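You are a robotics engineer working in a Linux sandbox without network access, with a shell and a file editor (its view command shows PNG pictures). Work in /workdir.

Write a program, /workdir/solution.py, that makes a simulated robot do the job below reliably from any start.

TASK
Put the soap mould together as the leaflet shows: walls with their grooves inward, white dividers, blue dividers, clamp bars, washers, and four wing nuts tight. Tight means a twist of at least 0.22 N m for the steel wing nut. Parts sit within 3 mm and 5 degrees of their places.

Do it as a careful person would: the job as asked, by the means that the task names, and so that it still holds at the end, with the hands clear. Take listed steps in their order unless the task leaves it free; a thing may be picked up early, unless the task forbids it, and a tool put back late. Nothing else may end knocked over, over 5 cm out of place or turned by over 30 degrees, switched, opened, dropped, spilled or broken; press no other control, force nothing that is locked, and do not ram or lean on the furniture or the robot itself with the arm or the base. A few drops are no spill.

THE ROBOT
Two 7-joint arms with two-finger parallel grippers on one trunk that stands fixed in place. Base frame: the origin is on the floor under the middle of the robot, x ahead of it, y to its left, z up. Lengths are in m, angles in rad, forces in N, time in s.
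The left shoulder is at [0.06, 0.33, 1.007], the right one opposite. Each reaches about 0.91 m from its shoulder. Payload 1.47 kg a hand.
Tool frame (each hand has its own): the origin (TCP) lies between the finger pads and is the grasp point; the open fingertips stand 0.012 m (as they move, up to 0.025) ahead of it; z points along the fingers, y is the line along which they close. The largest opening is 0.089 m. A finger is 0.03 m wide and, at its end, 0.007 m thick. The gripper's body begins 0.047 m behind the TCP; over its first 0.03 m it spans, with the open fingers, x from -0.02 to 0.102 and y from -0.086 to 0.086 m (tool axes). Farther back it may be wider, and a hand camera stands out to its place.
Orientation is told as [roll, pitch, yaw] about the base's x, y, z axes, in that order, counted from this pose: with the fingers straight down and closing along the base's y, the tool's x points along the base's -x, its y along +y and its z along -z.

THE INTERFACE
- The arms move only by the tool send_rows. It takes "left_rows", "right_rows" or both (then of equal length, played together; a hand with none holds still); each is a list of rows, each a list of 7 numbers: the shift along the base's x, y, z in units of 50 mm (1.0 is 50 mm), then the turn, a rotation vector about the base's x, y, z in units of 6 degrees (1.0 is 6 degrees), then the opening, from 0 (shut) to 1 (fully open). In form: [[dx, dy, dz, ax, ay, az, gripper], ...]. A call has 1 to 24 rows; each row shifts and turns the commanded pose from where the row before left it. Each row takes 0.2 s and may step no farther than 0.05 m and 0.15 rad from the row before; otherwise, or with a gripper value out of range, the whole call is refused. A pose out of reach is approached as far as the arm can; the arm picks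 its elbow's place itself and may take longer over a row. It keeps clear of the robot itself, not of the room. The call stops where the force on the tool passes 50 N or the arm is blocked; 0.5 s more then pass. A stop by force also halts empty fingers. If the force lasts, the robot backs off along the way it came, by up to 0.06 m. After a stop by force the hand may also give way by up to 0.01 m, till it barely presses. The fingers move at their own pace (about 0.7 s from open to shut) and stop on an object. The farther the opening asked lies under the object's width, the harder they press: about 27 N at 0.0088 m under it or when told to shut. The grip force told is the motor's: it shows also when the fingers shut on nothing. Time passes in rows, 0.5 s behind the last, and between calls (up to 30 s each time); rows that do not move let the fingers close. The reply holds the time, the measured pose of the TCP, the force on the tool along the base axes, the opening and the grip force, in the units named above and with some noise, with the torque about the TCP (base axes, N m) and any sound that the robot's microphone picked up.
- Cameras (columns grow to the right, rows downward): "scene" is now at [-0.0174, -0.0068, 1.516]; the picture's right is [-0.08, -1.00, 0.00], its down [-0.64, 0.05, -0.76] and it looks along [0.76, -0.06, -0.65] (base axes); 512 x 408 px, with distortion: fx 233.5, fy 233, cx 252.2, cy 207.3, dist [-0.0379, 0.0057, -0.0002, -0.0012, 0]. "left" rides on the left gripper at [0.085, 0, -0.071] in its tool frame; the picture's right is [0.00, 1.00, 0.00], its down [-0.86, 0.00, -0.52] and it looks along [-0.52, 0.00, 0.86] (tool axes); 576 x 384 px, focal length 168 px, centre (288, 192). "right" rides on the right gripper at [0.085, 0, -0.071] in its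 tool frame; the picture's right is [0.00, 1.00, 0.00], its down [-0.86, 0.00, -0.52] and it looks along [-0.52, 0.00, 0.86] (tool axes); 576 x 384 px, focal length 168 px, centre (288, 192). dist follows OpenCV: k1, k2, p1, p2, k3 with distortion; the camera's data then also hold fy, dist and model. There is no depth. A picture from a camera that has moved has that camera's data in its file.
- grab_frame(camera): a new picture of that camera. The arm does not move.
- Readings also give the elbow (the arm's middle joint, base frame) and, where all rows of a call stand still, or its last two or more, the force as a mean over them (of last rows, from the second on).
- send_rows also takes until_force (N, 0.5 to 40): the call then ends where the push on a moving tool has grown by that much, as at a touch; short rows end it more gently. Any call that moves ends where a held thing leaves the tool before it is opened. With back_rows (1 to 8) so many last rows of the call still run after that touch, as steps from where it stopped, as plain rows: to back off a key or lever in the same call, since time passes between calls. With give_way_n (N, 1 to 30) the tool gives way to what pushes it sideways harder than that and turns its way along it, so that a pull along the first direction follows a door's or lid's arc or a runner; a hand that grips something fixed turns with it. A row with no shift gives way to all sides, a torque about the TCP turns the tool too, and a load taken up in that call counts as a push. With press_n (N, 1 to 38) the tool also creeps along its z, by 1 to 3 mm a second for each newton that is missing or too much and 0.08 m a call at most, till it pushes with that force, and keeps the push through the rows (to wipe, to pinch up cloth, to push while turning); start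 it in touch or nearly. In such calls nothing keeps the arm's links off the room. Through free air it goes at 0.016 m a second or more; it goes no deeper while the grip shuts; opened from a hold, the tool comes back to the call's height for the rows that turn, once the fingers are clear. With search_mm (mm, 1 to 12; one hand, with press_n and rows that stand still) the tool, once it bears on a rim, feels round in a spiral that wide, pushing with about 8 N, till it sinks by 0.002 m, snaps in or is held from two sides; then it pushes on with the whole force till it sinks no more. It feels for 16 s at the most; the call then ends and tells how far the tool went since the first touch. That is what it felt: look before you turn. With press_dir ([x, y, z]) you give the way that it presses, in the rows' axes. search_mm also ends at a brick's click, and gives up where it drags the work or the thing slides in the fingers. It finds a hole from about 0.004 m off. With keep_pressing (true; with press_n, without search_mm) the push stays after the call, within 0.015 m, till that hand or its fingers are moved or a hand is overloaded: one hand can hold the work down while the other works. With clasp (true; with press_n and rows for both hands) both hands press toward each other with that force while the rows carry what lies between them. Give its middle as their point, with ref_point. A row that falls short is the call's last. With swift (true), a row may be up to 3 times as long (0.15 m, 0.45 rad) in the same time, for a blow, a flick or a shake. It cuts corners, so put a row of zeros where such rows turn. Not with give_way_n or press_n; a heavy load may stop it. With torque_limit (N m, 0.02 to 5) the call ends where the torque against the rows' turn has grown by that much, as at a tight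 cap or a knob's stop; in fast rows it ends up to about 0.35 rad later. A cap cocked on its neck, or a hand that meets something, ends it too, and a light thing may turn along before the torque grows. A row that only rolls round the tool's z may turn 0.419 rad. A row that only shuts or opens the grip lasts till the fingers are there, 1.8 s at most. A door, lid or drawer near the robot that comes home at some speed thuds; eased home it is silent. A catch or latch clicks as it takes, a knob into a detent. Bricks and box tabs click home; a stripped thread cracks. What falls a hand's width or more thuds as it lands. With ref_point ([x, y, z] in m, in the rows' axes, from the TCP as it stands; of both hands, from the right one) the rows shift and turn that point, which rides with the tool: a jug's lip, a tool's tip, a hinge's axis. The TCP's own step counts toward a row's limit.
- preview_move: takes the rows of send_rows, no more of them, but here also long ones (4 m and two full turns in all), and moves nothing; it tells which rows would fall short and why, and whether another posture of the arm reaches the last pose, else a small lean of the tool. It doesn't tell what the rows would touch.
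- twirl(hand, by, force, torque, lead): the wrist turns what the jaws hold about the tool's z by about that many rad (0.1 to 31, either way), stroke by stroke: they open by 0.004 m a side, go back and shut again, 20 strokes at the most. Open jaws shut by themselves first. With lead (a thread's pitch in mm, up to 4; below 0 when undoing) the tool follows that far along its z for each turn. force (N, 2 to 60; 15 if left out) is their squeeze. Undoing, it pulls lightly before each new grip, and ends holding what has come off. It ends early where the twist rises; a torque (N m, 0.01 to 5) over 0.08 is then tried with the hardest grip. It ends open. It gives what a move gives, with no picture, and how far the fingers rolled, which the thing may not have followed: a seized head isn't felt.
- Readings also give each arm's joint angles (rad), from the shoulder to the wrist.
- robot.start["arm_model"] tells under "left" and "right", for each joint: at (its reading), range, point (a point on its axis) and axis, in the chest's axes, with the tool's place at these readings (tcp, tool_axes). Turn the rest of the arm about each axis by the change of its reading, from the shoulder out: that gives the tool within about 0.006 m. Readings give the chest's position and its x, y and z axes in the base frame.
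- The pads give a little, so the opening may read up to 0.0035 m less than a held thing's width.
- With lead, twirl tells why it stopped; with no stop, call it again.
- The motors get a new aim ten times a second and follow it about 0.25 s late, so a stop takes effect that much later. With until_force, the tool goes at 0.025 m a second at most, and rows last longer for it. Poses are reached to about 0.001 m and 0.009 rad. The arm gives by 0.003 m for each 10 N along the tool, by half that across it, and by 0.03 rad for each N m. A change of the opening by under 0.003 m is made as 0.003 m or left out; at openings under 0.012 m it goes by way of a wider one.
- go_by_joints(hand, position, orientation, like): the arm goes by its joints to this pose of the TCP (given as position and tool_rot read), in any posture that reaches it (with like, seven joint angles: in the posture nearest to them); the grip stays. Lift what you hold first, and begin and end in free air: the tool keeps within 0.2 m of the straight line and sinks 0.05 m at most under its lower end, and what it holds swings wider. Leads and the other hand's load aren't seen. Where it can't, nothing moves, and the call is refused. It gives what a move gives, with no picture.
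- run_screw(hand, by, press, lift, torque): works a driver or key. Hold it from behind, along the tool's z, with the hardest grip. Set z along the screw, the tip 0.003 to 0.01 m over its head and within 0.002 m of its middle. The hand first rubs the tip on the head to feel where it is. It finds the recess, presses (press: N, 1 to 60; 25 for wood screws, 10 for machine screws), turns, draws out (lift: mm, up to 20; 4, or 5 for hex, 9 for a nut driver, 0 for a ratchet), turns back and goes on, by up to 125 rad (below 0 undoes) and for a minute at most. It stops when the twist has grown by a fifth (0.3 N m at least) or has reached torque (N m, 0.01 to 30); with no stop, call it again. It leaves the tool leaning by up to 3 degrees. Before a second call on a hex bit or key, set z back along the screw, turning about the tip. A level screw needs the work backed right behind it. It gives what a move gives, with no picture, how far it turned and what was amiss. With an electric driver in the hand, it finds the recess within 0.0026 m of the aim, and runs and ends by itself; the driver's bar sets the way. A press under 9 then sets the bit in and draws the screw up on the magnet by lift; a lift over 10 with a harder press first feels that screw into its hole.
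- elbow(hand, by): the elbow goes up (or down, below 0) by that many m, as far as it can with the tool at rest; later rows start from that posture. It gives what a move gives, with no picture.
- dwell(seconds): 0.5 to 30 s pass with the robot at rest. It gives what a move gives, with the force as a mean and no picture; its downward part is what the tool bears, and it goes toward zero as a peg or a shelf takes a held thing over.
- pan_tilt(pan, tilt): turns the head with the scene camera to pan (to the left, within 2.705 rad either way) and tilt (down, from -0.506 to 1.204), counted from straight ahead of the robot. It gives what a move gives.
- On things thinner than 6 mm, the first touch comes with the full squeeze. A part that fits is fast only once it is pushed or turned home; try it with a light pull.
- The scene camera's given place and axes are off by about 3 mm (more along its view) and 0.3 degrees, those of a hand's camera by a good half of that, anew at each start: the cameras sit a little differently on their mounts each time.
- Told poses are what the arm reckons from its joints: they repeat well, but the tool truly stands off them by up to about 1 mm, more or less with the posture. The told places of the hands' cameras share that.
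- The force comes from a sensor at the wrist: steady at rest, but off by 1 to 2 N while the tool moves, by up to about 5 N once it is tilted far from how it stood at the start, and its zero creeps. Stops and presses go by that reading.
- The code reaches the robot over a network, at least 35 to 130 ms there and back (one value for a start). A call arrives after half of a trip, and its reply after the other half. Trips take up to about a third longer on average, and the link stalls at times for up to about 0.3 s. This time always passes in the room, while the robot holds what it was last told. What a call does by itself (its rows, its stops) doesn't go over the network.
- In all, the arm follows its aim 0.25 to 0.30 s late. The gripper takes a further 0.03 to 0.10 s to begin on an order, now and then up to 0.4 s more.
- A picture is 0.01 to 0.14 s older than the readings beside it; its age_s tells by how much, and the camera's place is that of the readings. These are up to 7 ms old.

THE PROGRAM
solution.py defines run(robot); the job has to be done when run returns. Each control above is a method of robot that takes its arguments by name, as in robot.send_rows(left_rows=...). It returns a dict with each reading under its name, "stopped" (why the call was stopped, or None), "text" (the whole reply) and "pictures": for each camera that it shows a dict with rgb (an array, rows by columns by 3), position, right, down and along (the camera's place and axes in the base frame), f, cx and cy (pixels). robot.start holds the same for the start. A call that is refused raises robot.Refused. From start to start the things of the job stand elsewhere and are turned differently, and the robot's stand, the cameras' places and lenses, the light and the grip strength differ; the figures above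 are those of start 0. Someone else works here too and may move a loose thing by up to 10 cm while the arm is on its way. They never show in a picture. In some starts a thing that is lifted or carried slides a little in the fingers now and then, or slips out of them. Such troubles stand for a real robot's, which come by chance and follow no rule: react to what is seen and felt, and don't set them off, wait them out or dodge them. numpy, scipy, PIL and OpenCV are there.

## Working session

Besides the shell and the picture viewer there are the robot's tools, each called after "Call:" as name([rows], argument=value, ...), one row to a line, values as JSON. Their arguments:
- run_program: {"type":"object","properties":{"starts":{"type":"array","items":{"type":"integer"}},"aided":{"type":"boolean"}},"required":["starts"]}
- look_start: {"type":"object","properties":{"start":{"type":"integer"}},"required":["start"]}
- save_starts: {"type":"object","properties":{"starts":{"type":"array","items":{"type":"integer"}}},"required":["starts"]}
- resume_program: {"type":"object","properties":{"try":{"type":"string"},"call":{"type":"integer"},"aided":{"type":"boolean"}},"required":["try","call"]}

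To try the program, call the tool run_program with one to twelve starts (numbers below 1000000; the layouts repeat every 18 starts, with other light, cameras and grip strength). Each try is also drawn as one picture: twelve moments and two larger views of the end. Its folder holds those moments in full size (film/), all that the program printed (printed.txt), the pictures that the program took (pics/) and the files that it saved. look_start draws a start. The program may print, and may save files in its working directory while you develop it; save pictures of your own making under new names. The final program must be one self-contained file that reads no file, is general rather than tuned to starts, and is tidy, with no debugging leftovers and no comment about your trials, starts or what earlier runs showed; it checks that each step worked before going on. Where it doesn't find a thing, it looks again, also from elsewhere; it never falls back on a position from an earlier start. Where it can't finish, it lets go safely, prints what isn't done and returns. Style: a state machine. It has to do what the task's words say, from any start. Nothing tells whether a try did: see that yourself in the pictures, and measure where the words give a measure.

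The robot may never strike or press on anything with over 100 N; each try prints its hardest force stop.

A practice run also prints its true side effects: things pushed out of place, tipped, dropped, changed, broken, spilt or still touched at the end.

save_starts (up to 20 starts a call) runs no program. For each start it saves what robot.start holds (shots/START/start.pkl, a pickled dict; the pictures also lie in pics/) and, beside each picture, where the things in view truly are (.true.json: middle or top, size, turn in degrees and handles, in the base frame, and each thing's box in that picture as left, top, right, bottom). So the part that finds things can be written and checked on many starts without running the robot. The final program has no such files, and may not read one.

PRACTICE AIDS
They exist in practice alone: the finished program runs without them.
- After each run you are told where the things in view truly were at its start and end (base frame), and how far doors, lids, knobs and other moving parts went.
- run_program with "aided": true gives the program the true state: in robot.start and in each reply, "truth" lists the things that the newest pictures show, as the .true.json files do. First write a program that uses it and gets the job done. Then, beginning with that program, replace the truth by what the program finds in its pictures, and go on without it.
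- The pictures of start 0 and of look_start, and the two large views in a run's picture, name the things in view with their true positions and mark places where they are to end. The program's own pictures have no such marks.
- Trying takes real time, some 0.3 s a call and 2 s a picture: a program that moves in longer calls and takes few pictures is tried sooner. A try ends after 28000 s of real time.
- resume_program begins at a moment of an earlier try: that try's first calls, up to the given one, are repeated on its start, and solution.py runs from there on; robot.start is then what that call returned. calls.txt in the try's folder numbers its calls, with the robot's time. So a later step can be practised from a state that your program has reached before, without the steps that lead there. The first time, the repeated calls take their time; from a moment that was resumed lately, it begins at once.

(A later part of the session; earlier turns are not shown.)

```bash
cd /workdir && cat src/30_shapes.py src/55_fallen.py
```

```text
# --------------------------------------------------------------------------- the parts' shapes

TABLE = 0.74
BOARD_TOP = TABLE + 8 * MM      # the rack's floor and the boards that carry washers and nuts
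BASE_HEIGHT, STUD_HEIGHT = 19.6 * MM, 99 * MM
STUDS = [(118, 80), (-118, 80), (118, -80), (-118, -80)]


def rectangle(length, width, middle=0.0, notches=(), depth=0.0):
    """Corners, anticlockwise; notches (place, width) are cut into the +y side."""
    left, right, side = middle - length / 2, middle + length / 2, width / 2
    corners = [(left, -side), (right, -side), (right, side)]
    for place, gap in sorted(notches, reverse=True):
        corners += [(place + gap / 2, side), (place + gap / 2, side - depth),
                    (place - gap / 2, side - depth), (place - gap / 2, side)]
    return corners + [(left, side)]


def outline(corners, z, tone=0):
    """Points on the rim of a level face, as rows (x, y, z, outward x, outward y, tone), in mm."""
    rows = []
    for start, end in zip(np.array(corners, float), np.roll(corners, -1, axis=0)):
        length = np.linalg.norm(end - start)
        along = (end - start) / length
        margin = min(2.5, 0.4 * length)
        for distance in np.linspace(margin, length - margin, int(np.clip(length / 5, 3, 24))):
            rows.append([*(start + along * distance), z, along[1], -along[0], tone])
    return rows


def circle(x, y, z, diameter, hole=False, tone=0, angles=range(0, 360, 20)):
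    side = -1 if hole else 1
    return [[x + c * diameter / 2, y + s * diameter / 2, z, side * c, side * s, tone]
            for c, s in ((np.cos(angle * DEG), np.sin(angle * DEG)) for angle in angles)]


class Shape:
    """A kind of part: its size, the rims of its upper faces and the boxes that it fills."""

    def __init__(self, name, size, rims, colours, boxes=None):
        self.name, self.size, self.colours = name, np.array(size) * MM, colours
        self.small = size[0] < 50
        rims = np.array(rims, float)
        self.points = rims[:, :3] * MM
        self.outward = np.pad(rims[:, 3:5], ((0, 0), (0, 1)))
        self.tones = rims[:, 5].astype(int)
        self.boxes = np.array(boxes or [((0, 0, size[2] / 2), size)], float) * MM


BASE = Shape("base", (296, 208, 18.6), outline(rectangle(296, 208), 18.6) + outline(rectangle(187.7, 139.4), 19, tone=1),
             ("wood", "white"), [((0, 0, 9.3), (296, 208, 18.6))] + [((x, y, 58.5), (8, 8, 81)) for x, y in STUDS])
LONG_WALL = Shape("long wall", (268, 20, 45),
                  outline(rectangle(268, 20.2, 0, [(100, 15.2), (48, 7.3), (0, 7.3), (-48, 7.3), (-100, 15.2)], 5), 45)
                  + circle(118, 0, 45, 10.4, hole=True) + circle(-118, 0, 45, 10.4, hole=True), ("wood",))
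SHORT_WALL = Shape("short wall", (148, 12, 45), outline(rectangle(146.2, 12.3, 0, [(24, 7.2), (-24, 7.2)], 4), 45), ("wood",))
WHITE_DIVIDER = Shape("white divider", (194, 4, 55),
                      [row for length, middle in ((46.2, -74.3), (41.8, -24), (41.8, 24), (46.2, 74.3))
                       for row in outline(rectangle(length, 4.3, middle), 55)], ("white",))
BLUE_DIVIDER = Shape("blue divider", (148, 4, 55), outline(rectangle(148.2, 4.3), 55), ("blue",))
BAR = Shape("clamp bar", (196, 32, 14.5), outline(rectangle(196, 32), 14.5)
            + circle(80, 0, 14.5, 10.5, hole=True) + circle(-80, 0, 14.5, 10.5, hole=True), ("wood",))
WASHER = Shape("washer", (22, 22, 9), [row for z in (0, 9) for row in circle(0, 0, z, 21.3, angles=range(0, 360, 10))], ("black",))
NUT = Shape("wing nut", (40, 16, 22), circle(0, 0, 10.6, 16.2, angles=[a + b for a in (0, 180) for b in range(30, 151, 10)])
            + circle(0, 0, 10.6, 7.4, hole=True), ("steel",),
            [((0, 0, 5.3), (14, 14, 10.6)), ((15, 0, 13), (8, 1.5, 16)), ((-15, 0, 13), (8, 1.5, 16))])
BOARD = Shape("board", (112, 98, 8), outline(rectangle(112, 98), 8), ("wood",))
RACK_SLOT = Shape("rack", (124, 44, 12), outline(rectangle(124, 44), 0), ("wood",),
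                  [((0, 0, -4), (124, 44, 8)), ((50, 0, 6), (16, 20, 12)), ((-50, 0, 6), (16, 20, 12))])
WING_CRESTS = np.array([(end * x, 0, z) for x, z in ((10, 16), (12, 19), (14, 21), (16, 22), (18, 21)) for end in (1, -1)]) * MM


# --------------------------------------------------------------------------- finding a part that has fallen

BEFORE_LEAFLET = (0.435, -0.74), (0.87, 0.64)
# The slots and grooves that tell a part's sides apart: their places, their lower and upper ends, and the faces that show them.
MARKS = {WHITE_DIVIDER: ((-48, 0, 48), (30, 54), (1, -1)), BLUE_DIVIDER: ((-24, 24), (1, 25), (1, -1)),
         LONG_WALL: ((-100, -48, 0, 48, 100), (3, 42), (1,)), SHORT_WALL: ((-24, 24), (3, 42), (1,)), BAR: ((), (0, 0), ())}


def rolled(angle):
    return frame((0, 0, 0), turn((angle, 0, 0)))


def middle(shape):
    return flat(0, 0, shape.size[2] / 2)


def box_corners(centre, size):
    return centre + size / 2 * np.array(list(itertools.product((1, -1), repeat=3)))


def box_faces(size, step):
    """Points all over a box about the origin, with their normals, each as long as its point's share of the area."""
    points, normals = [], []
    for axis, side in itertools.product(range(3), (1, -1)):
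        counts = np.where(np.arange(3) == axis, 1, np.ceil(size / step)).astype(int)
        face = (np.argwhere(np.ones(counts)) + 0.5) / counts - 0.5
        face[:, axis] = side / 2
        points += list(face * size)
        normals += [side * np.eye(3)[axis] * size.prod() / size[axis] / len(face)] * len(face)
    return np.array(points), np.array(normals)


def sketch(shape):
    """Points on a part's edges and marks, about its middle, as (point, direction, one face's normal, the other's)."""
    axes, lines = np.eye(3), []
    for along, one, other in itertools.product(range(3), (1, -1), (1, -1)):
        first, second = one * axes[along - 1], other * axes[along - 2]
        count = 10 if along == 0 else round(shape.size[along] / 0.011)
        lines += [(shape.size * (first / 2 + second / 2 + share * axes[along]), axes[along], first, second)
                  for share in np.linspace(-0.4, 0.4, count)]
    places, ends, faces = MARKS[shape]
    for x, z, side in itertools.product(places, np.linspace(*ends, 4), faces):
        lines.append(((x * MM, side * shape.size[1] / 2, z * MM - shape.size[2] / 2), UP, side * axes[1], side * axes[1]))
    return np.array(lines).transpose(1, 0, 2)


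def silhouette(view, boxes):
    """The pixels that boxes, each given by its corners, cover."""
    mask = np.zeros(view.clear.shape, np.uint8)
    for box in boxes:
        if apply(inverse(view.pose), box)[:, 2].min() > 0.005:
            cv2.fillConvexPoly(mask, cv2.convexHull(np.int32(view.project(box).round())), 1)
    return mask


class Clues:
    """What one view tells of a lost part: its colour where nothing known explains it (+1), other colours (-1), and edges."""

    def __init__(self, view, colour, solids):
        self.view = view
        boxes = [apply(pose, box_corners(centre, size + 4 * MM)) for shape, pose in solids for centre, size in shape.boxes]
        alike = [apply(pose, box_corners(centre, size + 4 * MM)) for shape, pose in solids if colour in shape.colours
                 for centre, size in shape.boxes]
        rays = np.dstack([(np.indices(view.clear.shape)[::-1].transpose(1, 2, 0) - view.centre) / view.focal, view.clear * 0 + 1]) @ view.pose[:3, :3].T
        ground = view.pose[:2, 3] + rays[..., :2] * (view.pose[2, 3] - TABLE) / np.maximum(-rays[..., 2:], 1e-6)
        on_table = np.all((ground > BEFORE_LEAFLET[0]) & (ground < BEFORE_LEAFLET[1]), axis=-1)
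        like, lit = likeness(view.image, colour), np.clip(view.image.max(axis=-1) / 25 - 1, 0, 1)
        self.colour = np.float32(view.clear * (like * on_table * (1 - silhouette(view, alike))
                                               - (1 - like) * lit * (1 - 0.7 * silhouette(view, boxes))))
        image = cv2.GaussianBlur(view.image, (0, 0), 0.7)
        tensor = np.sum((cv2.Sobel(image, -1, 1, 0) + 1j * cv2.Sobel(image, -1, 0, 1)) ** 2, axis=-1)
        tensor = view.clear * tensor / (np.abs(tensor) + 150 ** 2)
        self.edges = np.float32(np.dstack([tensor.real, tensor.imag]))

    def support(self, poses, faces, lines):
        """For each pose of a part's middle, how much of its colour it covers and how well its lines meet edges."""
        view = self.view
        eye = np.einsum("nij,ni->nj", poses[:, :3, :3], view.pose[:3, 3] - poses[:, :3, 3])[:, None]

        def pixels(points):
            return view.project(apply(poses, points))

        points, normals = faces
        spread = np.maximum(np.sum((eye - points) * normals, axis=-1), 0) / np.linalg.norm(eye - points, axis=-1) ** 3
        covered = np.sum(spread * view.sample(pixels(points), self.colour), axis=1)
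        points, directions, one, other = lines
        shown = np.maximum(np.sum((eye - points) * one, axis=-1), np.sum((eye - points) * other, axis=-1)) > 0
        places = pixels(points)
        run = (pixels(points + MM * directions) - places) @ (1, 1j)
        met = -(view.sample(places, self.edges) @ (1, 1j) * np.conj(run) ** 2).real / (np.abs(run) ** 2 + 0.02)
        return covered, np.sum(shown * met, axis=1) / shown.sum(axis=1)


def unexplained(clues, near):
    """Rough poses for the largest heaps of unexplained colour near a pose, with their x along the heap and that pose's way."""
    cell = 7 * MM
    grid = np.array([level_grid(*BEFORE_LEAFLET, z, cell) for z in np.arange(TABLE + 2 * MM, TABLE + 0.095, cell)])
    votes, total = 0.0, 0.0
    for clue in clues:
        pixels = clue.view.project(grid).reshape(-1, grid.shape[2], 2)
        weight = clue.view.sample(pixels, clue.view.clear).reshape(grid.shape[:3]) / np.sum((grid - clue.view.pose[:3, 3]) ** 2, axis=-1) ** 2
        votes, total = votes + weight * clue.view.sample(pixels, clue.colour).reshape(grid.shape[:3]), total + weight
    labels, count = ndimage.label(votes > 0.3 * total + 10, np.ones((3, 3, 3)))
    heaps = [heap for label in range(1, count + 1) for heap in [grid[labels == label]] if len(heap) > 8]
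    heaps.sort(key=lambda heap: np.linalg.norm(heap - near[:3, 3], axis=1).min() - 0.05 * np.log(len(heap)))
    poses = []
    for heap in heaps[:2]:
        x, y = np.linalg.eigh(np.cov(heap[:, :2].T))[1][:, 1]
        poses.append(flat(*heap.mean(axis=0), heading(near) + wrap(np.arctan2(y, x) - heading(near), np.pi)))
    return poses


def settle(clues, shape, solids, pose, spread):
    """Improve a pose of the part's middle by sampling around it ever more narrowly. Returns (score, pose)."""
    clues = sorted(clues, key=lambda clue: np.linalg.norm(clue.view.pose[:3, 3] - pose[:3, 3]))[:5]
    nearness = np.array([np.sum((clue.view.pose[:3, 3] - pose[:3, 3]) ** 2) ** -1 for clue in clues])
    faces, lines, tips = box_faces(shape.size, np.array([14, 5, 5]) * MM), sketch(shape), box_corners(0, shape.size)
    area, core = shape.size[0] * shape.size[1:].max(), box_faces(shape.size - 3 * MM, np.array([30, 12, 12]) * MM)[0]
    solids = within(solids, pose[:3, 3], shape.size[0] / 2)
    scatter = np.diag(spread ** 2)
    for _ in range(18):
        changes = RANDOM.multivariate_normal(np.zeros(6), scatter, 150) * (np.arange(150) > 0)[:, None]
        poses = np.tile(np.eye(4), (len(changes), 1, 1))
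        poses[:, :3, 3], poses[:, :3, :3] = changes[:, :3], turn(changes[:, 3:])
        poses = pose @ poses
        covered, met = np.transpose([clue.support(poses, faces, lines) for clue in clues], (1, 2, 0))
        sunk = np.maximum(TABLE - poses[:, 2, 3] - (poses[:, 2, :3] @ tips.T).min(axis=1), 0)
        clash = distances(apply(poses, core).reshape(-1, 3), solids).reshape(len(poses), -1) == 0
        scores = (covered.sum(axis=1) / area + met @ nearness) / nearness.sum() - 40 * sunk - 1.5 * clash.mean(axis=1)
        best = changes[np.argsort(-scores)[:18]]
        pose, scatter = pose @ nudge(best.mean(axis=0)), 0.25 * scatter + 0.75 * np.cov(best.T) + 0.5 * np.outer(*[best.mean(axis=0)] * 2)
    return scores[0], pose


def locate(clues, shape, solids, guesses, rolls):
    """The best score and pose of the middle of a part that may lie any way, from rough poses, each tried at several rolls."""
    spread = np.array([15 * MM, 7 * MM, 7 * MM, 18 * DEG, 6 * DEG, 6 * DEG])
    tries = [settle(clues, shape, solids, guess @ rolled(roll), spread) for guess in guesses for roll in np.arange(rolls) * np.pi / rolls]
    note("   tries", [round(float(t[0]), 2) for t in tries])  #DEV
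    _, pose = max(tries, key=lambda found: found[0])
    tries = [settle(clues, shape, solids, pose @ rolled(roll), spread / 5) for roll in (0, np.pi, 0, np.pi)]
    note("   ways", [round(float(t[0]), 2) for t in tries])  #DEV
    return max(tries, key=lambda found: found[0])


def lying(shape, centre, roll):
    """The pose of a part that rests on the table, rolled by a multiple of a right angle, under a pose of its middle."""
    height = np.abs(rolled(roll)[2, :3]) @ shape.size
    return flat(*centre[:2, 3], TABLE + height / 2, heading(centre)) @ rolled(roll) @ inverse(middle(shape))


def resting(shape, centre):
    """A part's pose from that of its middle; set right on the table where it nearly lies so."""
    if shape.colours == ("wood",) and centre[2, 2] < -0.5:       # walls and bars are the same either way up
        centre = centre @ frame((0, 0, 0), turn((0, np.pi, 0)))
    pose = centre @ inverse(middle(shape))
    level = lying(shape, centre, np.round(np.arctan2(centre[2, 1], centre[2, 2]) / (np.pi / 2)) * np.pi / 2)
    tips = box_corners(middle(shape)[:3, 3], shape.size)
    return level if np.abs(apply(level, tips) - apply(pose, tips))[:, 2].max() < 3.5 * MM else pose
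```

```bash
cd /workdir && cat src/60_plan.py
```

```text
# --------------------------------------------------------------------------- the leaflet

WALL_TOP = BASE_HEIGHT + LONG_WALL.size[2]
BAR_TOP = WALL_TOP + BAR.size[2]
WASHER_TOP = BAR_TOP + WASHER.size[2]
ANY_YAW = range(0, 360, 30)


class Part:
    def __init__(self, shape, pose):
        self.shape, self.pose = shape, pose


class Place:
    """Where a part belongs on the base. entry: the height from which it has to be guided in."""

    def __init__(self, name, shape, x, y, z, yaws, entry):
        self.name, self.shape, self.entry = name, shape, entry
        self.poses = [flat(x * MM, y * MM, z, yaw * DEG) for yaw in yaws]
        self.seat = None            # the pose on the base of the part that sits here
        self.hand = self.hold = None    # for a nut: the hand that turns it and that hand's last pose on the base
        self.turned, self.tightenings = 0.0, 0

    @property
    def done(self):
        """A nut is tightened once more when all four are on."""
        return self.seat is not None and (self.shape is not NUT or self.tightenings > 1)


def leaflet():
    """The places in the leaflet's order. The base's x points to the right and its y away from the robot."""
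    corners = ["far right", "far left", "near right", "near left"]
    return [
        Place("far long wall", LONG_WALL, 0, 80.3, BASE_HEIGHT, [180], STUD_HEIGHT),
        Place("near long wall", LONG_WALL, 0, -80.3, BASE_HEIGHT, [0], STUD_HEIGHT),
        Place("right short wall", SHORT_WALL, 100, 0, BASE_HEIGHT, [90], WALL_TOP),
        Place("left short wall", SHORT_WALL, -100, 0, BASE_HEIGHT, [-90], WALL_TOP),
        *[Place(f"{name} white divider", WHITE_DIVIDER, 0, y, BASE_HEIGHT, [0, 180], WALL_TOP)
          for name, y in (("far", 24), ("near", -24))],
        *[Place(f"{name} blue divider", BLUE_DIVIDER, x, 0, BASE_HEIGHT, [90, -90], BASE_HEIGHT + WHITE_DIVIDER.size[2])
          for name, x in (("middle", 0), ("left", -48), ("right", 48))],
        *[Place(f"{name} clamp bar", BAR, x, 0, WALL_TOP, [90, -90], STUD_HEIGHT) for name, x in (("left", -118), ("right", 118))],
        *[Place(f"{name} washer", WASHER, x, y, BAR_TOP, ANY_YAW, STUD_HEIGHT) for name, (x, y) in zip(corners, STUDS)],
        *[Place(f"{name} wing nut", NUT, x, y, WASHER_TOP, ANY_YAW, STUD_HEIGHT) for name, (x, y) in zip(corners, STUDS)]]


# --------------------------------------------------------------------------- planning grasps

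# The thickness between the pads, and how far at most the fingertips reach down from the part's top.
HOLDS = {shape: np.array(hold) * MM for shape, hold in (
    (LONG_WALL, (20, 33)), (SHORT_WALL, (12, 33)), (WHITE_DIVIDER, (4, 31)), (BLUE_DIVIDER, (4, 31)),
    (BAR, (32, 11.5)), (WASHER, (22, 7.3)), (NUT, (16, 20)))}
FINGER_ROOM = 13 * MM           # how much wider than the part the jaws open
LIFT = 0.062                    # straight up out of a rack or off a peg
FREE_AIR = TABLE + 0.125        # nothing on the work area reaches this high


def hand_points(opening):
    """Points on the fingers, the gripper's body and the camera, in the tool frame."""
    profile = ((0, 7), (7, 13), (20, 13), (33, 14), (43, 17), (55, 22), (60, 32), (61 + 100 * opening, 42), (62 + 200 * opening, 51))
    fingers = [(x, side * (opening / 2 / MM + y), fingertip(opening) / MM - back)
               for x in np.linspace(-15, 15, 5) for side in (1, -1) for back, thick in profile for y in (0, thick)]
    body = [(x, y, -47) for x in np.linspace(-24, 40, 9) for y in np.linspace(-52, 52, 14)]
    body += [(x, y, z) for x in (-45, 0, 40) for y in (-52, 0, 52) for z in (-85, -120, -160)]
    camera = [(x, y, -66) for x in np.linspace(50, 107, 8) for y in np.linspace(-18, 18, 5)]
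    return np.array(fingers + body + camera) * MM


def distances(points, solids):
    """Each point's distance to the nearest of the solids."""
    least = np.full(len(points), np.inf)
    for shape, pose in solids:
        outside = np.abs(apply(inverse(pose), points)[:, None] - shape.boxes[:, 0]) - shape.boxes[:, 1] / 2
        least = np.minimum(least, np.linalg.norm(np.maximum(outside, 0), axis=-1).min(axis=1))
    return least


def grip_pose(shape, offset, yaw, lean, shallower=0.0):
    """The tool's pose in a part's frame."""
    tip = (offset, 0, shape.size[2] - HOLDS[shape][1] + shallower + 15 * MM * abs(np.sin(lean)))
    return tool(tip, yaw, lean) @ frame((0, 0, -FINGERTIP))


def grips(shape):
    """The ways to hold a shape, as (awkwardness, pose of the tool in the part's frame)."""
    offsets = [0] if shape.small else [0, 6, -6, 15, -15, 25, -25, 35, -35, 48, -48]
    leans = [0] if shape is NUT else [0, 8, 16] if shape in (WASHER, BAR) else [0, 5, 10, 15, 20, 25, 30]
    shallows = [0, 11] if HOLDS[shape][1] > 0.03 else [0, 4] if shape is NUT else [0]
    return [((4 if shape.small else 1) * (lean + shallower) + 0.6 * abs(offset),
             grip_pose(shape, offset * MM, yaw * DEG, lean * DEG, shallower * MM))
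            for offset, lean, shallower, yaw in itertools.product(offsets, leans, shallows, ANY_YAW if shape is WASHER else (0, 180))]


def strain(hand, pose, lift):
    """What it costs a hand to stand at this pose and rise from it; infinite if it can't."""
    spare = min(hand.spare_reach(pose), hand.spare_reach(raised(pose, lift)))
    off_middle = abs(hand.wrist_angle(pose) - np.pi)
    if spare < SPARE_REACH or off_middle > 155 * DEG:
        return np.inf
    return max(0.0, 0.025 - spare) / MM * 0.5 + 2 * off_middle


class Plan:
    """A hand, its pose in the part's frame, the part's width between its pads, and where the part is to go."""

    def __init__(self, cost, hand, grip, width, target=None):
        self.cost, self.hand, self.grip, self.width, self.target = cost, hand, grip, width, target
        self.opening = width + FINGER_ROOM


def plan_move(hands, ways, part, targets, solids, lift=LIFT):
    """The easiest way to take a part (unless it has no pose, being in hand) and set it down at one of the targets, or None."""
    options, width, starts = [], HOLDS[part.shape][0], [] if part.pose is None else [part.pose]
    for hand, (cost, grip) in itertools.product(hands, ways):
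        cost += sum(strain(hand, pose @ grip, LIFT) for pose in starts)
        if cost < np.inf:
            options += [Plan(cost + strain(hand, target @ grip, lift), hand, grip, width, target) for target in targets]
    openings = {opening: hand_points(opening) for opening in width + np.array([1, 0.55]) * FINGER_ROOM}
    for plan in sorted((plan for plan in options if plan.cost < np.inf), key=lambda plan: plan.cost)[:700]:
        for plan.opening, points in openings.items():
            if all(distances(apply(pose @ plan.grip, points), solids).min() > 1.4 * MM for pose in [*starts, plan.target]):
                return plan
    return None


# --------------------------------------------------------------------------- planning the rescue of a fallen part

HANDS_APART = 0.055             # along a part that one hand gives to the other
RUN_IN = 0.04                   # the fingers come in along their own length from so far


def within(solids, point, radius):
    return [(shape, pose) for shape, pose in solids if np.linalg.norm(pose[:2, 3] - point[:2]) < radius + np.linalg.norm(shape.size[:2]) / 2]


def plan_rescue(hand, part, solids):
    """The best way to take a part that lies anyhow, over its top edge or else from one face, or None."""
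    length, thickness, height = part.shape.size
    options = []
    for roll, width, reach in ((0, thickness, height), (np.pi / 2, height, thickness), (-np.pi / 2, height, thickness)):
        offsets = [offset for offset in np.arange(-0.13, 0.131, 0.01) if abs(offset) < length / 2 - 3 * MM and (not roll or abs(offset) > 0.025)]
        depths = np.unique(np.minimum(reach - 0.5 * MM, (0.006, 0.010, 0.016, 0.026)))
        for offset, depth, lean, yaw in itertools.product(offsets, depths, np.array([0, 15, 30]) * DEG, (0, np.pi)):
            grip = middle(part.shape) @ rolled(roll) @ tool((offset, 0, reach / 2 - depth + 15 * MM * np.sin(lean)), yaw, lean)
            grip = grip @ frame((0, 0, -fingertip(width)))
            pose = part.pose @ grip
            if pose[2, 2] < -np.cos(55 * DEG) and depth > 35 * MM * np.sin(lean):
                cost = (np.arccos(min(1.0, -pose[2, 2])) + 0.5 * lean) / DEG + 2 * (depths[-1] - depth) / MM + 0.4 * abs(offset) / MM
                cost += 20 * bool(roll) + 3 * strain(hand, pose, 0.03) + RANDOM.uniform(0, 10)
                options.append(Plan(cost, hand, grip, width))
    options = sorted((plan for plan in options if plan.cost < np.inf), key=lambda plan: plan.cost)
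    solids = within(solids, part.pose[:3, 3], length / 2 + 0.1)
    for (spare, room), plan in itertools.product(((20 * MM, 3 * MM), (13 * MM, 2 * MM), (7 * MM, 1 * MM)), options):
        plan.opening, pose = plan.width + spare, part.pose @ plan.grip
        points = hand_points(plan.opening)
        way = [pose @ frame((0, 0, -back)) for back in (0, RUN_IN / 2, RUN_IN)]
        if apply(pose, points)[:, 2].min() > TABLE and all(
                distances(apply(step, points), solids).min() > room for step in [*way, raised(way[-1], 0.025)]):
            return plan
    return None


def touches(shape, centre):
    """Poses for shut fingers that rest on a part, the likeliest to drag it first."""
    surface, normals = box_faces(shape.size, np.array([8, 2, 2]) * MM)
    surface, level = apply(centre, surface), normals @ centre[2, :3] > 0.5 * np.linalg.norm(normals, axis=1)
    into = inverse(flat(*centre[:3, 3], heading(centre)))
    points, options = apply(into, surface), []
    span = points[level, 1].min(), points[level, 1].max()
    for along, across, aside in itertools.product((0, 0.15, -0.15, 0.3, -0.3), (0.5, 0.2, 0.8), (0, 5 * MM, -5 * MM)):
        spot = np.array([along * shape.size[0], np.interp(across, (0, 1), span) + aside])
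        top = points[np.all(np.abs(points[:, :2] - spot) < (15 * MM, 7 * MM), axis=1), 2].max(initial=-1)
        for lean, yaw in itertools.product(np.array([0, 15, 30]) * DEG, np.array([0, 2, 1, 3]) * np.pi / 2):
            pose = inverse(into) @ tool((*spot, top + 15 * MM * np.sin(lean)), yaw, lean) @ frame((0, 0, -FINGERTIP))
            cost = top + 0.1 * abs(spot[0]) + 0.02 * abs(across - 0.5) + abs(aside) + 0.03 * (lean + abs(np.sin(yaw)))
            options += [(cost, pose)] * int(top > -1)
    return [pose for _, pose in sorted(options, key=lambda option: option[0])]


def plan_drag(hand, part, solids):
    """Where to set shut fingers on a part that can't be taken, and how far to drag it into the open: (pose, shift) or None."""
    shape, centre = part.shape, part.pose @ middle(part.shape)
    surface = box_faces(shape.size, np.array([10, 4, 4]) * MM)[0]
    solids = within(solids, centre[:3, 3], shape.size[0] / 2 + 0.25)
    touching = np.sum(distances(apply(centre, surface), solids) < 0.5 * MM)
    poses, fingers = touches(shape, centre), hand_points(0.0)
    # Drawn lengthwise, a part keeps its attitude. Only a low one may be drawn sideways, and it then drops flat.
    level = lying(shape, centre, np.sign(centre[2, 1]) * np.pi / 2 * (shape is not BAR))
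    ways = [(0, part.pose), (np.pi, part.pose)]
    if level[2, :3] @ centre[2, :3] > 0.5:
        ways += [(bearing, level) for bearing in np.arange(16) * np.pi / 8]
    for distance in (0.035, 0.055, 0.08, 0.11, 0.15, 0.2):
        ends = [(shift, frame(shift) @ pose) for bearing, pose in ways for shift in [turn(UP * (heading(centre) + bearing)) @ (distance, 0, 0)]]
        rooms = [distances(apply(end @ middle(shape), surface), solids).min() + 0.005 * RANDOM.uniform() for _, end in ends]
        for index in np.argsort(rooms)[::-1]:
            shift, end = ends[index]
            steps = shift * np.linspace(1, 0, 2 + int(distance / 0.006))[:, None]
            if ((index > 1 and rooms[index] < 6 * MM) or not np.all((end[:2, 3] > np.add(BEFORE_LEAFLET[0], 0.05)) & (end[:2, 3] < BEFORE_LEAFLET[1]))
                    or any(np.sum(distances(apply(centre, surface) + step, solids) < 0.5 * MM) > 1.5 * touching + 4 for step in steps)
                    or not plan_rescue(hand, Part(shape, end), solids)):
                continue
            for pose in poses:
                if (all(strain(hand, frame(step) @ pose, 0.03) < np.inf for step in steps[[0, -1]])
                        and all(distances(apply(pose, fingers) + step, solids).min() > 2 * MM for step in steps[::2])):
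                    return pose, shift
    return None


# --------------------------------------------------------------------------- planning the base's way

WORK = (0.523, -0.01)           # here the base stands firmly on the table, and both arms reach all its studs upright
TABLE_AREA = (0.44, -0.70), (0.93, 0.62)


def glide(stations, step):
    """Level poses from station to station, no corner of the base moving farther than a step."""
    poses = []
    for start, end in zip(stations, stations[1:]):
        shift, spin = end[:3, 3] - start[:3, 3], wrap(heading(end) - heading(start))
        count = int(np.ceil((np.linalg.norm(shift) + 0.18 * abs(spin)) / step))
        poses += [flat(*(start[:3, 3] + shift * part), heading(start) + spin * part) for part in np.arange(1, count + 1) / count]
    return poses


def room_beside(stations, outlines):
    """For each outline, the least gap that the base leaves to it on this way, beyond what it has at the start."""
    way = [corners(BASE, pose) for pose in glide(stations, 0.02)]
    start = corners(BASE, stations[0])
    return np.array([min(gap(place, outline) for place in way) + max(0.0, 8 * MM - gap(start, outline)) for outline in outlines])


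def plan_way(start, goals, fixed, movable):
    """Stations for the base that pass the fixed outlines well, and which of the movable ones are in the way."""
    best = None
    for goal in goals:
        between = [[flat(start[0, 3] + (goal[0, 3] - start[0, 3]) * part, y, TABLE, heading(goal))]
                   for part in (0.15, 0.45, 0.75) for y in (-0.04, -0.02, 0.0, 0.02)]
        for stations in ([start, *middle, goal] for middle in [[]] + between):
            room = room_beside(stations, fixed + movable)
            blocking = room[len(fixed):] < 8 * MM
            least = min([0.02, *room[:len(fixed)], *room[len(fixed):][~blocking]])
            merit = least - 0.008 * blocking.sum() - 0.4 * abs(goal[1, 3] - WORK[1]) - 0.001 * len(stations) - (least < 3 * MM)
            if best is None or merit > best[0]:
                best = merit, stations, blocking, least
    return best[1:]


def parking_poses(views, shape, keep_off):
    """Poses on the bare table with room for a part and the fingers around it, the roomiest first."""
    cell = 5 * MM
    grid, bare = green_map(views, (0.42, -0.75), (0.90, 0.68), cell)
    for outline in keep_off:
        bare &= cv2.fillConvexPoly(np.ones(bare.shape, np.uint8), np.int32((outline - grid[0, 0, :2]) / cell), 0) > 0
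    room = ndimage.distance_transform_edt(np.pad(bare, 1))[1:-1, 1:-1] * cell
    spots = []
    for yaw in np.arange(0, 180, 15) * DEG:
        spine = np.linspace(-0.5, 0.5, 15)[:, None] * shape.size[0] * np.array([np.sin(yaw), np.cos(yaw)]) / cell
        least = np.min([ndimage.shift(room, -offset, order=0) for offset in spine], axis=0) - shape.size[1] / 2
        spots += [(least[row, column], flat(*grid[row, column], yaw))
                  for row, column in np.argwhere(least > 0.015) if row % 4 == 0 and column % 4 == 0]
    return spots
```

```bash
cd /workdir && sed -n 1,360p src/70_job.py
```

```text
# --------------------------------------------------------------------------- the job

CAMERA = (0.085, 0.0, -0.071)
HAND_HEIGHT = FREE_AIR + 0.035
SURVEY = [(0.54, 0.44), (0.77, 0.41), (0.75, 0.23), (0.54, 0.24)]
STANDS_ON = {LONG_WALL: [TABLE], BAR: [TABLE], SHORT_WALL: [TABLE], BOARD: [TABLE],
             WHITE_DIVIDER: [BOARD_TOP, TABLE], BLUE_DIVIDER: [BOARD_TOP, TABLE], WASHER: [BOARD_TOP, TABLE], NUT: [BOARD_TOP, TABLE]}
SAG = 0.02                      # room under a carried part, which may slide down in the fingers
FEEL_AROUND = np.array([(0, 0), (1.7, 0), (-1.7, 0), (0.8, 1.4), (-0.8, -1.4), (-0.8, 1.4), (0.8, -1.4), (3.2, 0), (-3.2, 0)]) * MM
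SEATED = np.array([2.5 * MM, 2.5 * MM, 2 * MM, 0, 1 * DEG, 1.5 * DEG])
NEARBY = sorted(itertools.product(np.arange(-2, 3) * 7 * MM, repeat=2), key=np.linalg.norm)
CLEAR_OF_WINGS = 0.052
TIGHT = 0.38                    # N m, well over the 0.22 asked
PATIENCE = 9                    # setbacks in a row


def overhead(x, y, z=1.02, lean=22 * DEG):
    """The tool pose that has the camera at this point, looking down."""
    return tool((x, y, z), np.pi, lean) @ frame(np.negative(CAMERA))


def midway(first, second):
    """The pose on the table between two others."""
    return flat(*(first[:2, 3] + second[:2, 3]) / 2, TABLE, heading(first) + wrap(heading(second) - heading(first)) / 2)


class Hand(Arm):
    """An arm with its camera."""

    def __init__(self, link, side):
        super().__init__(link, side)
        self.correction = None

    def look(self):
        picture = self.link.call("grab_frame", camera=self.side)["pictures"][self.side]
        note("pic", self.link.count, self.side, round(self.width, 4))  #DEV
        return View(picture, self.width, self.side, np.eye(4) if self.correction is None else self.correction)

    def look_from(self, pose):
        self.travel(self.within_reach(pose), HAND_HEIGHT)
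        return self.look()

    def holds(self, thickness):
        return max(thickness - 3.5 * MM, 2 * MM) < self.width < thickness + 2 * MM

    def rise(self, by=LIFT):
        if self.move(self.within_reach(raised(self.aim, by)), 0.012, spin=0.0):
            raise Trouble(f"the {self.side} hand did not come up")

    def point_down(self):
        """Swing a level hand back to pointing down, away from what was before it."""
        axis = self.aim[:3, 2]
        if axis[2] > -0.5:
            swing = np.cross(UP, axis) * np.arccos(-axis[2]) / np.hypot(*axis[:2])
            self.move(frame(self.aim[:3, 3] - 0.11 * axis, turn(swing) @ self.aim[:3, :3]), spin=0.0)

    def retreat(self):
        """Open the fingers, draw them back along their length and come up into free air."""
        if self.opening == 0:
            self.grip(self.width + FINGER_ROOM)
        self.move(self.within_reach(self.aim @ frame((0, 0, -0.06))), 0.012, spin=0.0)
        self.point_down()
        if self.aim[2, 3] < HAND_HEIGHT:
            self.rise(HAND_HEIGHT - self.aim[2, 3])

    def stand_by(self):
        if self.aim[1, 3] * self.outward < 0.43 or self.aim[2, 3] < 0.94:
            self.travel(tool((0.45, 0.46 * self.outward, 0.97), np.pi), HAND_HEIGHT)


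class Job:
    """The state machine: each state does one step, checks it and returns the next state."""

    def __init__(self, robot):
        self.link = Link(robot)
        self.left, self.right = self.hands = Hand(self.link, "left"), Hand(self.link, "right")
        self.places = leaflet()
        self.base = self.home = self.way = None
        self.loose, self.rack, self.views = [], [], []
        self.hand = self.part = self.place = self.plan = self.target = None
        self.held = None            # the pose of the part in the tool's frame, while one is held
        self.refuge = None          # where that part is put down after a setback
        self.setbacks = self.tries = 0

    def run(self):
        state = self.begin
        state = restore(self) or state  #DEV
        while state and self.setbacks <= PATIENCE:
            checkpoint(self, state)  #DEV
            try:
                state = state()
            except Trouble as trouble:
                note("TROUBLE", trouble)  #DEV
                print(f"Setback: {trouble}.")
                self.setbacks += 1
                state = self.recover
        self.finish()

    # ----- what is known

    def on_base(self, base):
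        return [(BASE, base)] + [(place.shape, base @ place.seat) for place in self.places if place.seat is not None]

    def solids(self, without=None):
        return [(part.shape, part.pose) for part in self.loose if part is not without] + self.on_base(self.base)

    def mould(self):
        """The base and the large parts on it as one shape."""
        rims, colours = [], []
        for shape, pose in self.on_base(np.eye(4)):
            if not shape.small:
                rims += list(np.c_[apply(pose, shape.points) / MM, shape.outward @ pose[:2, :3].T, shape.tones + len(colours)])
                colours += shape.colours
        return Shape("mould", BASE.size / MM, rims, colours, (BASE.boxes / MM).tolist())

    def seek_mould(self, views, guesses=(), others=()):
        """The mould's best fit, from guesses or around where it was. Use one hand's views: the arms' reckonings differ."""
        fits = []
        for pose in [*guesses, *([] if self.base is None else [self.base @ flat(x, y, 0) for x, y in NEARBY])]:
            fits.append(Fit(views, self.mould(), pose, [*self.on_base(pose), *others]))
            if min(fits[-1].shares) > GOOD_FIT:
                break
        note("   seeds", len(fits)) if len(fits) > 1 else None  #DEV
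        return max(fits, key=lambda fit: fit.merit, default=None)

    def sight_mould(self, views, others=()):
        fit = self.seek_mould(views, others=[(part.shape, part.pose) for part in self.loose] + list(others))
        note("mould", show(fit.pose), "moved", brief(inverse(self.base) @ fit.pose), about(fit))  #DEV
        if min(fit.shares) < 0.2:
            raise Trouble("the mould is not where it was")
        self.base = fit.pose
        return fit.pose

    def views_of(self, hand):
        return [view for view in self.views if view.side == hand.side]

    def sight_part(self, hand, pose):
        """See the chosen part where it stands, and note its pose."""
        view, fits = hand.look(), []
        for aside in (0, 3, -3, 6, -6):
            fits.append(Fit([view], self.part.shape, pose @ flat(0, aside * MM, 0), self.solids(without=self.part)))
            if fits[-1].merit > 0.8:
                break
        fit = max(fits, key=lambda fit: fit.merit)
        note("  seen", brief(inverse(pose) @ fit.pose), about(fit))  #DEV
        if not fit.good:
            raise Trouble(f"the {self.part.shape.name} is not where it was")
        self.part.pose = frame(fit.pose[:3, 3], pose[:3, :3]) if self.part.shape.small else fit.pose

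    def is_seated(self, views, place, seat):
        """Whether a part sits in this place, at about this seat. If so, its true seat is noted."""
        expected = self.base @ seat
        others = [(shape, pose) for shape, pose in self.solids() if np.linalg.norm(pose[:3, 3] - expected[:3, 3]) > 5 * MM]
        fit = Fit(views, place.shape, expected, others, SEATED * (1 if not place.shape.small else (0.4, 0.4, 1, 0, 0, 0)))
        error = inverse(expected) @ fit.pose
        note("  seated", place.name, brief(error), about(fit)) if place is self.place else None  #DEV
        if fit.good and np.linalg.norm(error[:2, 3]) < 2.8 * MM and abs(error[2, 3]) < (3.5 if place.shape.small else 2) * MM:
            place.seat = seat @ flat(error[0, 3], error[1, 3], 0, heading(error))
            return True
        return False

    # ----- both hands

    def other(self, hand):
        return self.right if hand is self.left else self.left

    def use(self, hand):
        """Clear the other hand out of this one's way."""
        self.other(hand).stand_by()
        hand.untwist()
        self.hand = hand
        return hand

    def both(self, left, right):
        stopped = follow({self.left: self.left.arch(left, HAND_HEIGHT), self.right: self.right.arch(right, HAND_HEIGHT)})
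        if stopped:
            raise Trouble(f"the arms stopped on their way: {stopped}")

    # ----- states: getting ready

    def begin(self):
        self.both(tool((0.42, 0.30, 1.03), 0), tool((0.42, -0.30, 1.03), 0))
        return self.survey

    def survey(self):
        """Take pictures all over the table, after a setback from other places, and find the mould."""
        aside = 0.02 * (0, 0, 1, -1)[self.setbacks % 4]
        self.views = []
        for hand in self.hands:
            hand.opening = FULL_OPENING
            hand.stand_by()
            hand.untwist()
        for x, y in SURVEY:
            self.both(overhead(x - abs(aside), y + aside), overhead(x - abs(aside), aside - y))
            self.views += [hand.look() for hand in self.hands]
        for hand in self.hands:
            self.use(hand)
            self.views += [hand.look_from(overhead(x + aside, 0.05 * hand.outward + aside)) for x in (0.71, 0.54)]
        guesses = [pose @ flat(0, 0, 0, np.pi * (np.sin(heading(pose)) > 0))
                   for pose in candidates(self.views, BASE, TABLE, *TABLE_AREA, 6)]
        fit = self.seek_mould(self.views_of(self.hands[self.setbacks % 2]), guesses)
        note("survey", fit and show(fit.pose) + about(fit))  #DEV
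        if not fit or fit.merit < 0.2:
            raise Trouble("the base is not to be seen")
        self.base = fit.pose
        return self.adjust_cameras

    def adjust_cameras(self):
        """Find how each camera truly sits on its hand, by looking at the base with the hand turned every way."""
        for hand in self.hands:
            if hand.correction is None:
                spot = np.array([min(self.base[0, 3] - 0.09, 0.65), self.base[1, 3] + 0.03 * hand.outward, HAND_HEIGHT])
                bearing = np.arctan2(spot[1] - SHOULDER[hand.side][1], spot[0] - SHOULDER[hand.side][0])
                self.use(hand)
                views = [hand.look_from(tool(spot, bearing + angle * DEG)) for angle in (135, 45, 225, 315)]
                correction, agreement = calibrate(views + self.views_of(hand), self.base)
                note("calibrated", hand.side, brief(correction), round(agreement, 2))  #DEV
                if agreement < 0.45:
                    raise Trouble(f"the {hand.side} camera's pictures of the base do not agree")
                hand.correction = correction
        return self.take_stock

    def take_stock(self):
        """Find the parts that are not yet on the base."""
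        known, self.loose = self.loose, []
        sightings = {hand.side: self.sight_mould(self.views_of(hand)) for hand in self.hands}
        self.base = midway(*sightings.values())
        for view in self.views:
            view.pose = frame(self.base[:3, 3] - sightings[view.side][:3, 3]) @ view.pose
        if self.target is not None and self.place.seat is None:
            self.is_seated(self.views, self.place, self.target)
        self.target, missing = None, []
        for shape, heights in STANDS_ON.items():
            count = 2 if shape is BOARD else sum(place.shape is shape and place.seat is None for place in self.places)
            if count:
                guesses = [pose for z in heights for pose in candidates(self.views, shape, z, *TABLE_AREA, 3 * count + 4)]
                guesses = [pose for pose in guesses if not shape.small or (pose[2, 3] > TABLE) == self.over_board(pose)]
                fits = find(self.views, shape, guesses + [part.pose for part in known if part.shape is shape], count, self.solids())
                if self.setbacks > 1 and self.part and shape in MARKS:      # a part that gives trouble twice may be leaning
                    for fit in [fit for fit in fits if np.linalg.norm(fit.pose[:3, 3] - self.part.pose[:3, 3]) < 0.012][-1:]:
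                        fits.remove(fit)
                self.loose += [Part(shape, fit.pose) for fit in fits]
                missing += [shape] * (shape in MARKS and len(fits) < count)
                note("found", shape.name, len(fits), "of", count, [show(fit.pose) + about(fit) for fit in fits])  #DEV
        if self.way is None or self.home[0, 3] < self.base[0, 3] + 0.05:
            self.home, self.way = self.base, [flat(*WORK, TABLE, -np.pi / 2)]
            self.rack = [(part.shape, part.pose) for part in self.loose if part.shape in (WHITE_DIVIDER, BLUE_DIVIDER)]
        if missing:
            if not self.part or self.part.shape not in missing:
                self.part = Part(missing[0], self.part.pose if self.part else self.base)
            return self.seek_fallen
        return self.clear_way if any(not place.done for place in self.places) else self.push_back

    def over_board(self, pose):
        return any(np.all(np.abs(apply(inverse(part.pose), pose[:3, 3])[:2]) < BOARD.size[:2] / 2) for part in self.loose if part.shape is BOARD)

    def fixed_outlines(self):
        return [corners(*divider, 0.02) for divider in self.rack] + [corners(BOARD, part.pose) for part in self.loose if part.shape is BOARD]

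    def clear_way(self):
        """Plan the base's way to the front and set aside what lies on it."""
        if -5 * MM < self.base[0, 3] - WORK[0] < 0.012 and abs(self.base[1, 3] - WORK[1]) < 0.035:
            return self.choose
        movable = [part for part in self.loose if part.shape in (LONG_WALL, SHORT_WALL, BAR)]
        goals = [flat(WORK[0], y, TABLE, -np.pi / 2) for y in np.arange(-0.025, 0.0201, 0.005)]
        self.way, blocking, room = plan_way(self.base, goals, self.fixed_outlines(), [corners(part.shape, part.pose) for part in movable])
        note("way", [show(pose) for pose in self.way], blocking, round(room, 4))  #DEV
        if not blocking.any():
            return self.draw_near
        self.part, self.place = movable[np.argmax(blocking)], None
        hands = sorted(self.hands, key=lambda hand: hand.outward * (1 if self.part.shape is BAR else -1))
        self.plan = self.plan_parking(self.part, hands, grips(self.part.shape))
        return self.pick

    def plan_parking(self, part, hands, ways):
        """A plan to set a part down on the bare table, off the base's way."""
        keep_off = [corners(BASE, pose, 0.02) for pose in glide([self.base, self.way[-1]] + self.way[::-1], 0.04)]
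        keep_off += [corners(shape, pose, 0.01) for shape, pose in self.solids(without=part)] + self.fixed_outlines()
        spots = parking_poses(self.views, part.shape, keep_off)
        for hand in hands:
            def drawback(spot):
                room, pose = spot
                reach = np.linalg.norm(pose[:2, 3] - SHOULDER[hand.side][:2])
                return 0.3 * reach + 3 * max(0.0, reach - 0.64) - 3 * min(room, 0.04)
            for _, pose in sorted(spots, key=drawback)[:12]:
                plan = plan_move([hand], ways, part, [pose, pose @ flat(0, 0, 0, np.pi)], self.solids(without=part))
                if plan:
                    return plan
        raise Trouble(f"there is no room to set the {part.shape.name} aside")

    def draw_near(self):
        """Draw the base to the front, where both arms reach all its studs."""
        self.slide(self.way[1:])
        return self.clear_way

    def slide(self, stations):
        """Take the mould with both hands, by its clamp bars or else its near studs, and slide it through the stations."""
        def together(poses, step, **stops):
            return follow({hand: hand.path(pose, step, spin=0.0) for hand, pose in zip(self.hands, poses)}, **stops)

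        def jaws(opening):
            self.left.opening = self.right.opening = opening
            follow({hand: [hand.aim] for hand in self.hands})

        def sight():
            self.sight_mould([self.use(self.left).look_from(overhead(self.base[0, 3] - 0.03, self.base[1, 3] + 0.05, 1.0))])

        bars = [place.seat[0, 3] for place in self.places if place.shape is BAR and place.seat is not None]
        if len(bars) == 2:
            thickness, holds = HOLDS[BAR][0], [flat(x, 0, WALL_TOP, -np.pi / 2) @ grip_pose(BAR, 0, 0, 16 * DEG) for x in bars]
        else:
            height = 0.076 if self.places[0].seat is None else BAR_TOP + FINGERTIP + 5 * MM
            thickness, holds = 8 * MM, [tool((x * MM, -0.08, height), -np.pi / 2, 10 * DEG) for x in (-118, 118)]
        self.right.untwist()
        sight()
        self.left.travel(overhead(0.62, 0.25), HAND_HEIGHT)
        self.left.opening = self.right.opening = thickness + FINGER_ROOM
        self.both(*(hand.within_reach(raised(self.base @ hold, 0.05)) for hand, hold in zip(self.hands, holds)))
        sightings = [self.sight_mould([hand.look()]) for hand in self.hands]
        self.base = midway(*sightings)
        holds = [inverse(self.base) @ sighting @ hold for sighting, hold in zip(sightings, holds)]
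        if together([self.base @ hold for hold in holds], 0.01, until_force=5):
            raise Trouble("a hand met something on its way to the mould")
        jaws(0.0)
        if not all(hand.holds(thickness) for hand in self.hands):
            raise Trouble("the hands did not get hold of the mould")
        way = glide([self.base] + stations, 5 * MM)
        stopped = follow({hand: [pose @ hold for pose in way] for hand, hold in zip(self.hands, holds)}, until_force=25)
        note("slid", stopped, self.left.force, self.right.force)  #DEV
        self.base = midway(*(hand.pose @ inverse(hold) for hand, hold in zip(self.hands, holds)))
        jaws(thickness + FINGER_ROOM)
        together([hand.within_reach(raised(hand.aim, 0.06)) for hand in self.hands], 0.015)
        sight()
        if stopped:
            raise Trouble(f"the mould stuck on its way: {stopped}")

    # ----- states: one part

    def choose(self):
        """Take up the leaflet's next open place, and the part and the grasp that suit it best."""
        open_places = [place for place in self.places if place.seat is None]
        slack = [place for place in self.places if place.seat is not None and not place.done
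                 and not (open_places and place.tightenings)]
        if slack:
            self.place = slack[0]
            return self.return_to_nut
        if not open_places:
            return self.push_back
        self.place = open_places[0]
        alike = [place for place in open_places if place.shape is self.place.shape]
        parts = [part for part in self.loose if part.shape is self.place.shape]
        if not parts:
            raise Trouble(f"no {self.place.shape.name} is to be seen")
        plans = [[self.plan_for(part, place) for part in parts] for place in alike[:len(parts)]]
        _, matches = linear_sum_assignment([[plan.cost if plan else 1e4 for plan in row] for row in plans])
        self.part, self.plan = parts[matches[0]], plans[0][matches[0]]
        if not self.plan:       # no one grasp does it: put the part where the hand on its place's side takes it easily
            hands = sorted(self.hands, key=lambda hand: hand.outward * self.place.poses[0][0, 3])
```

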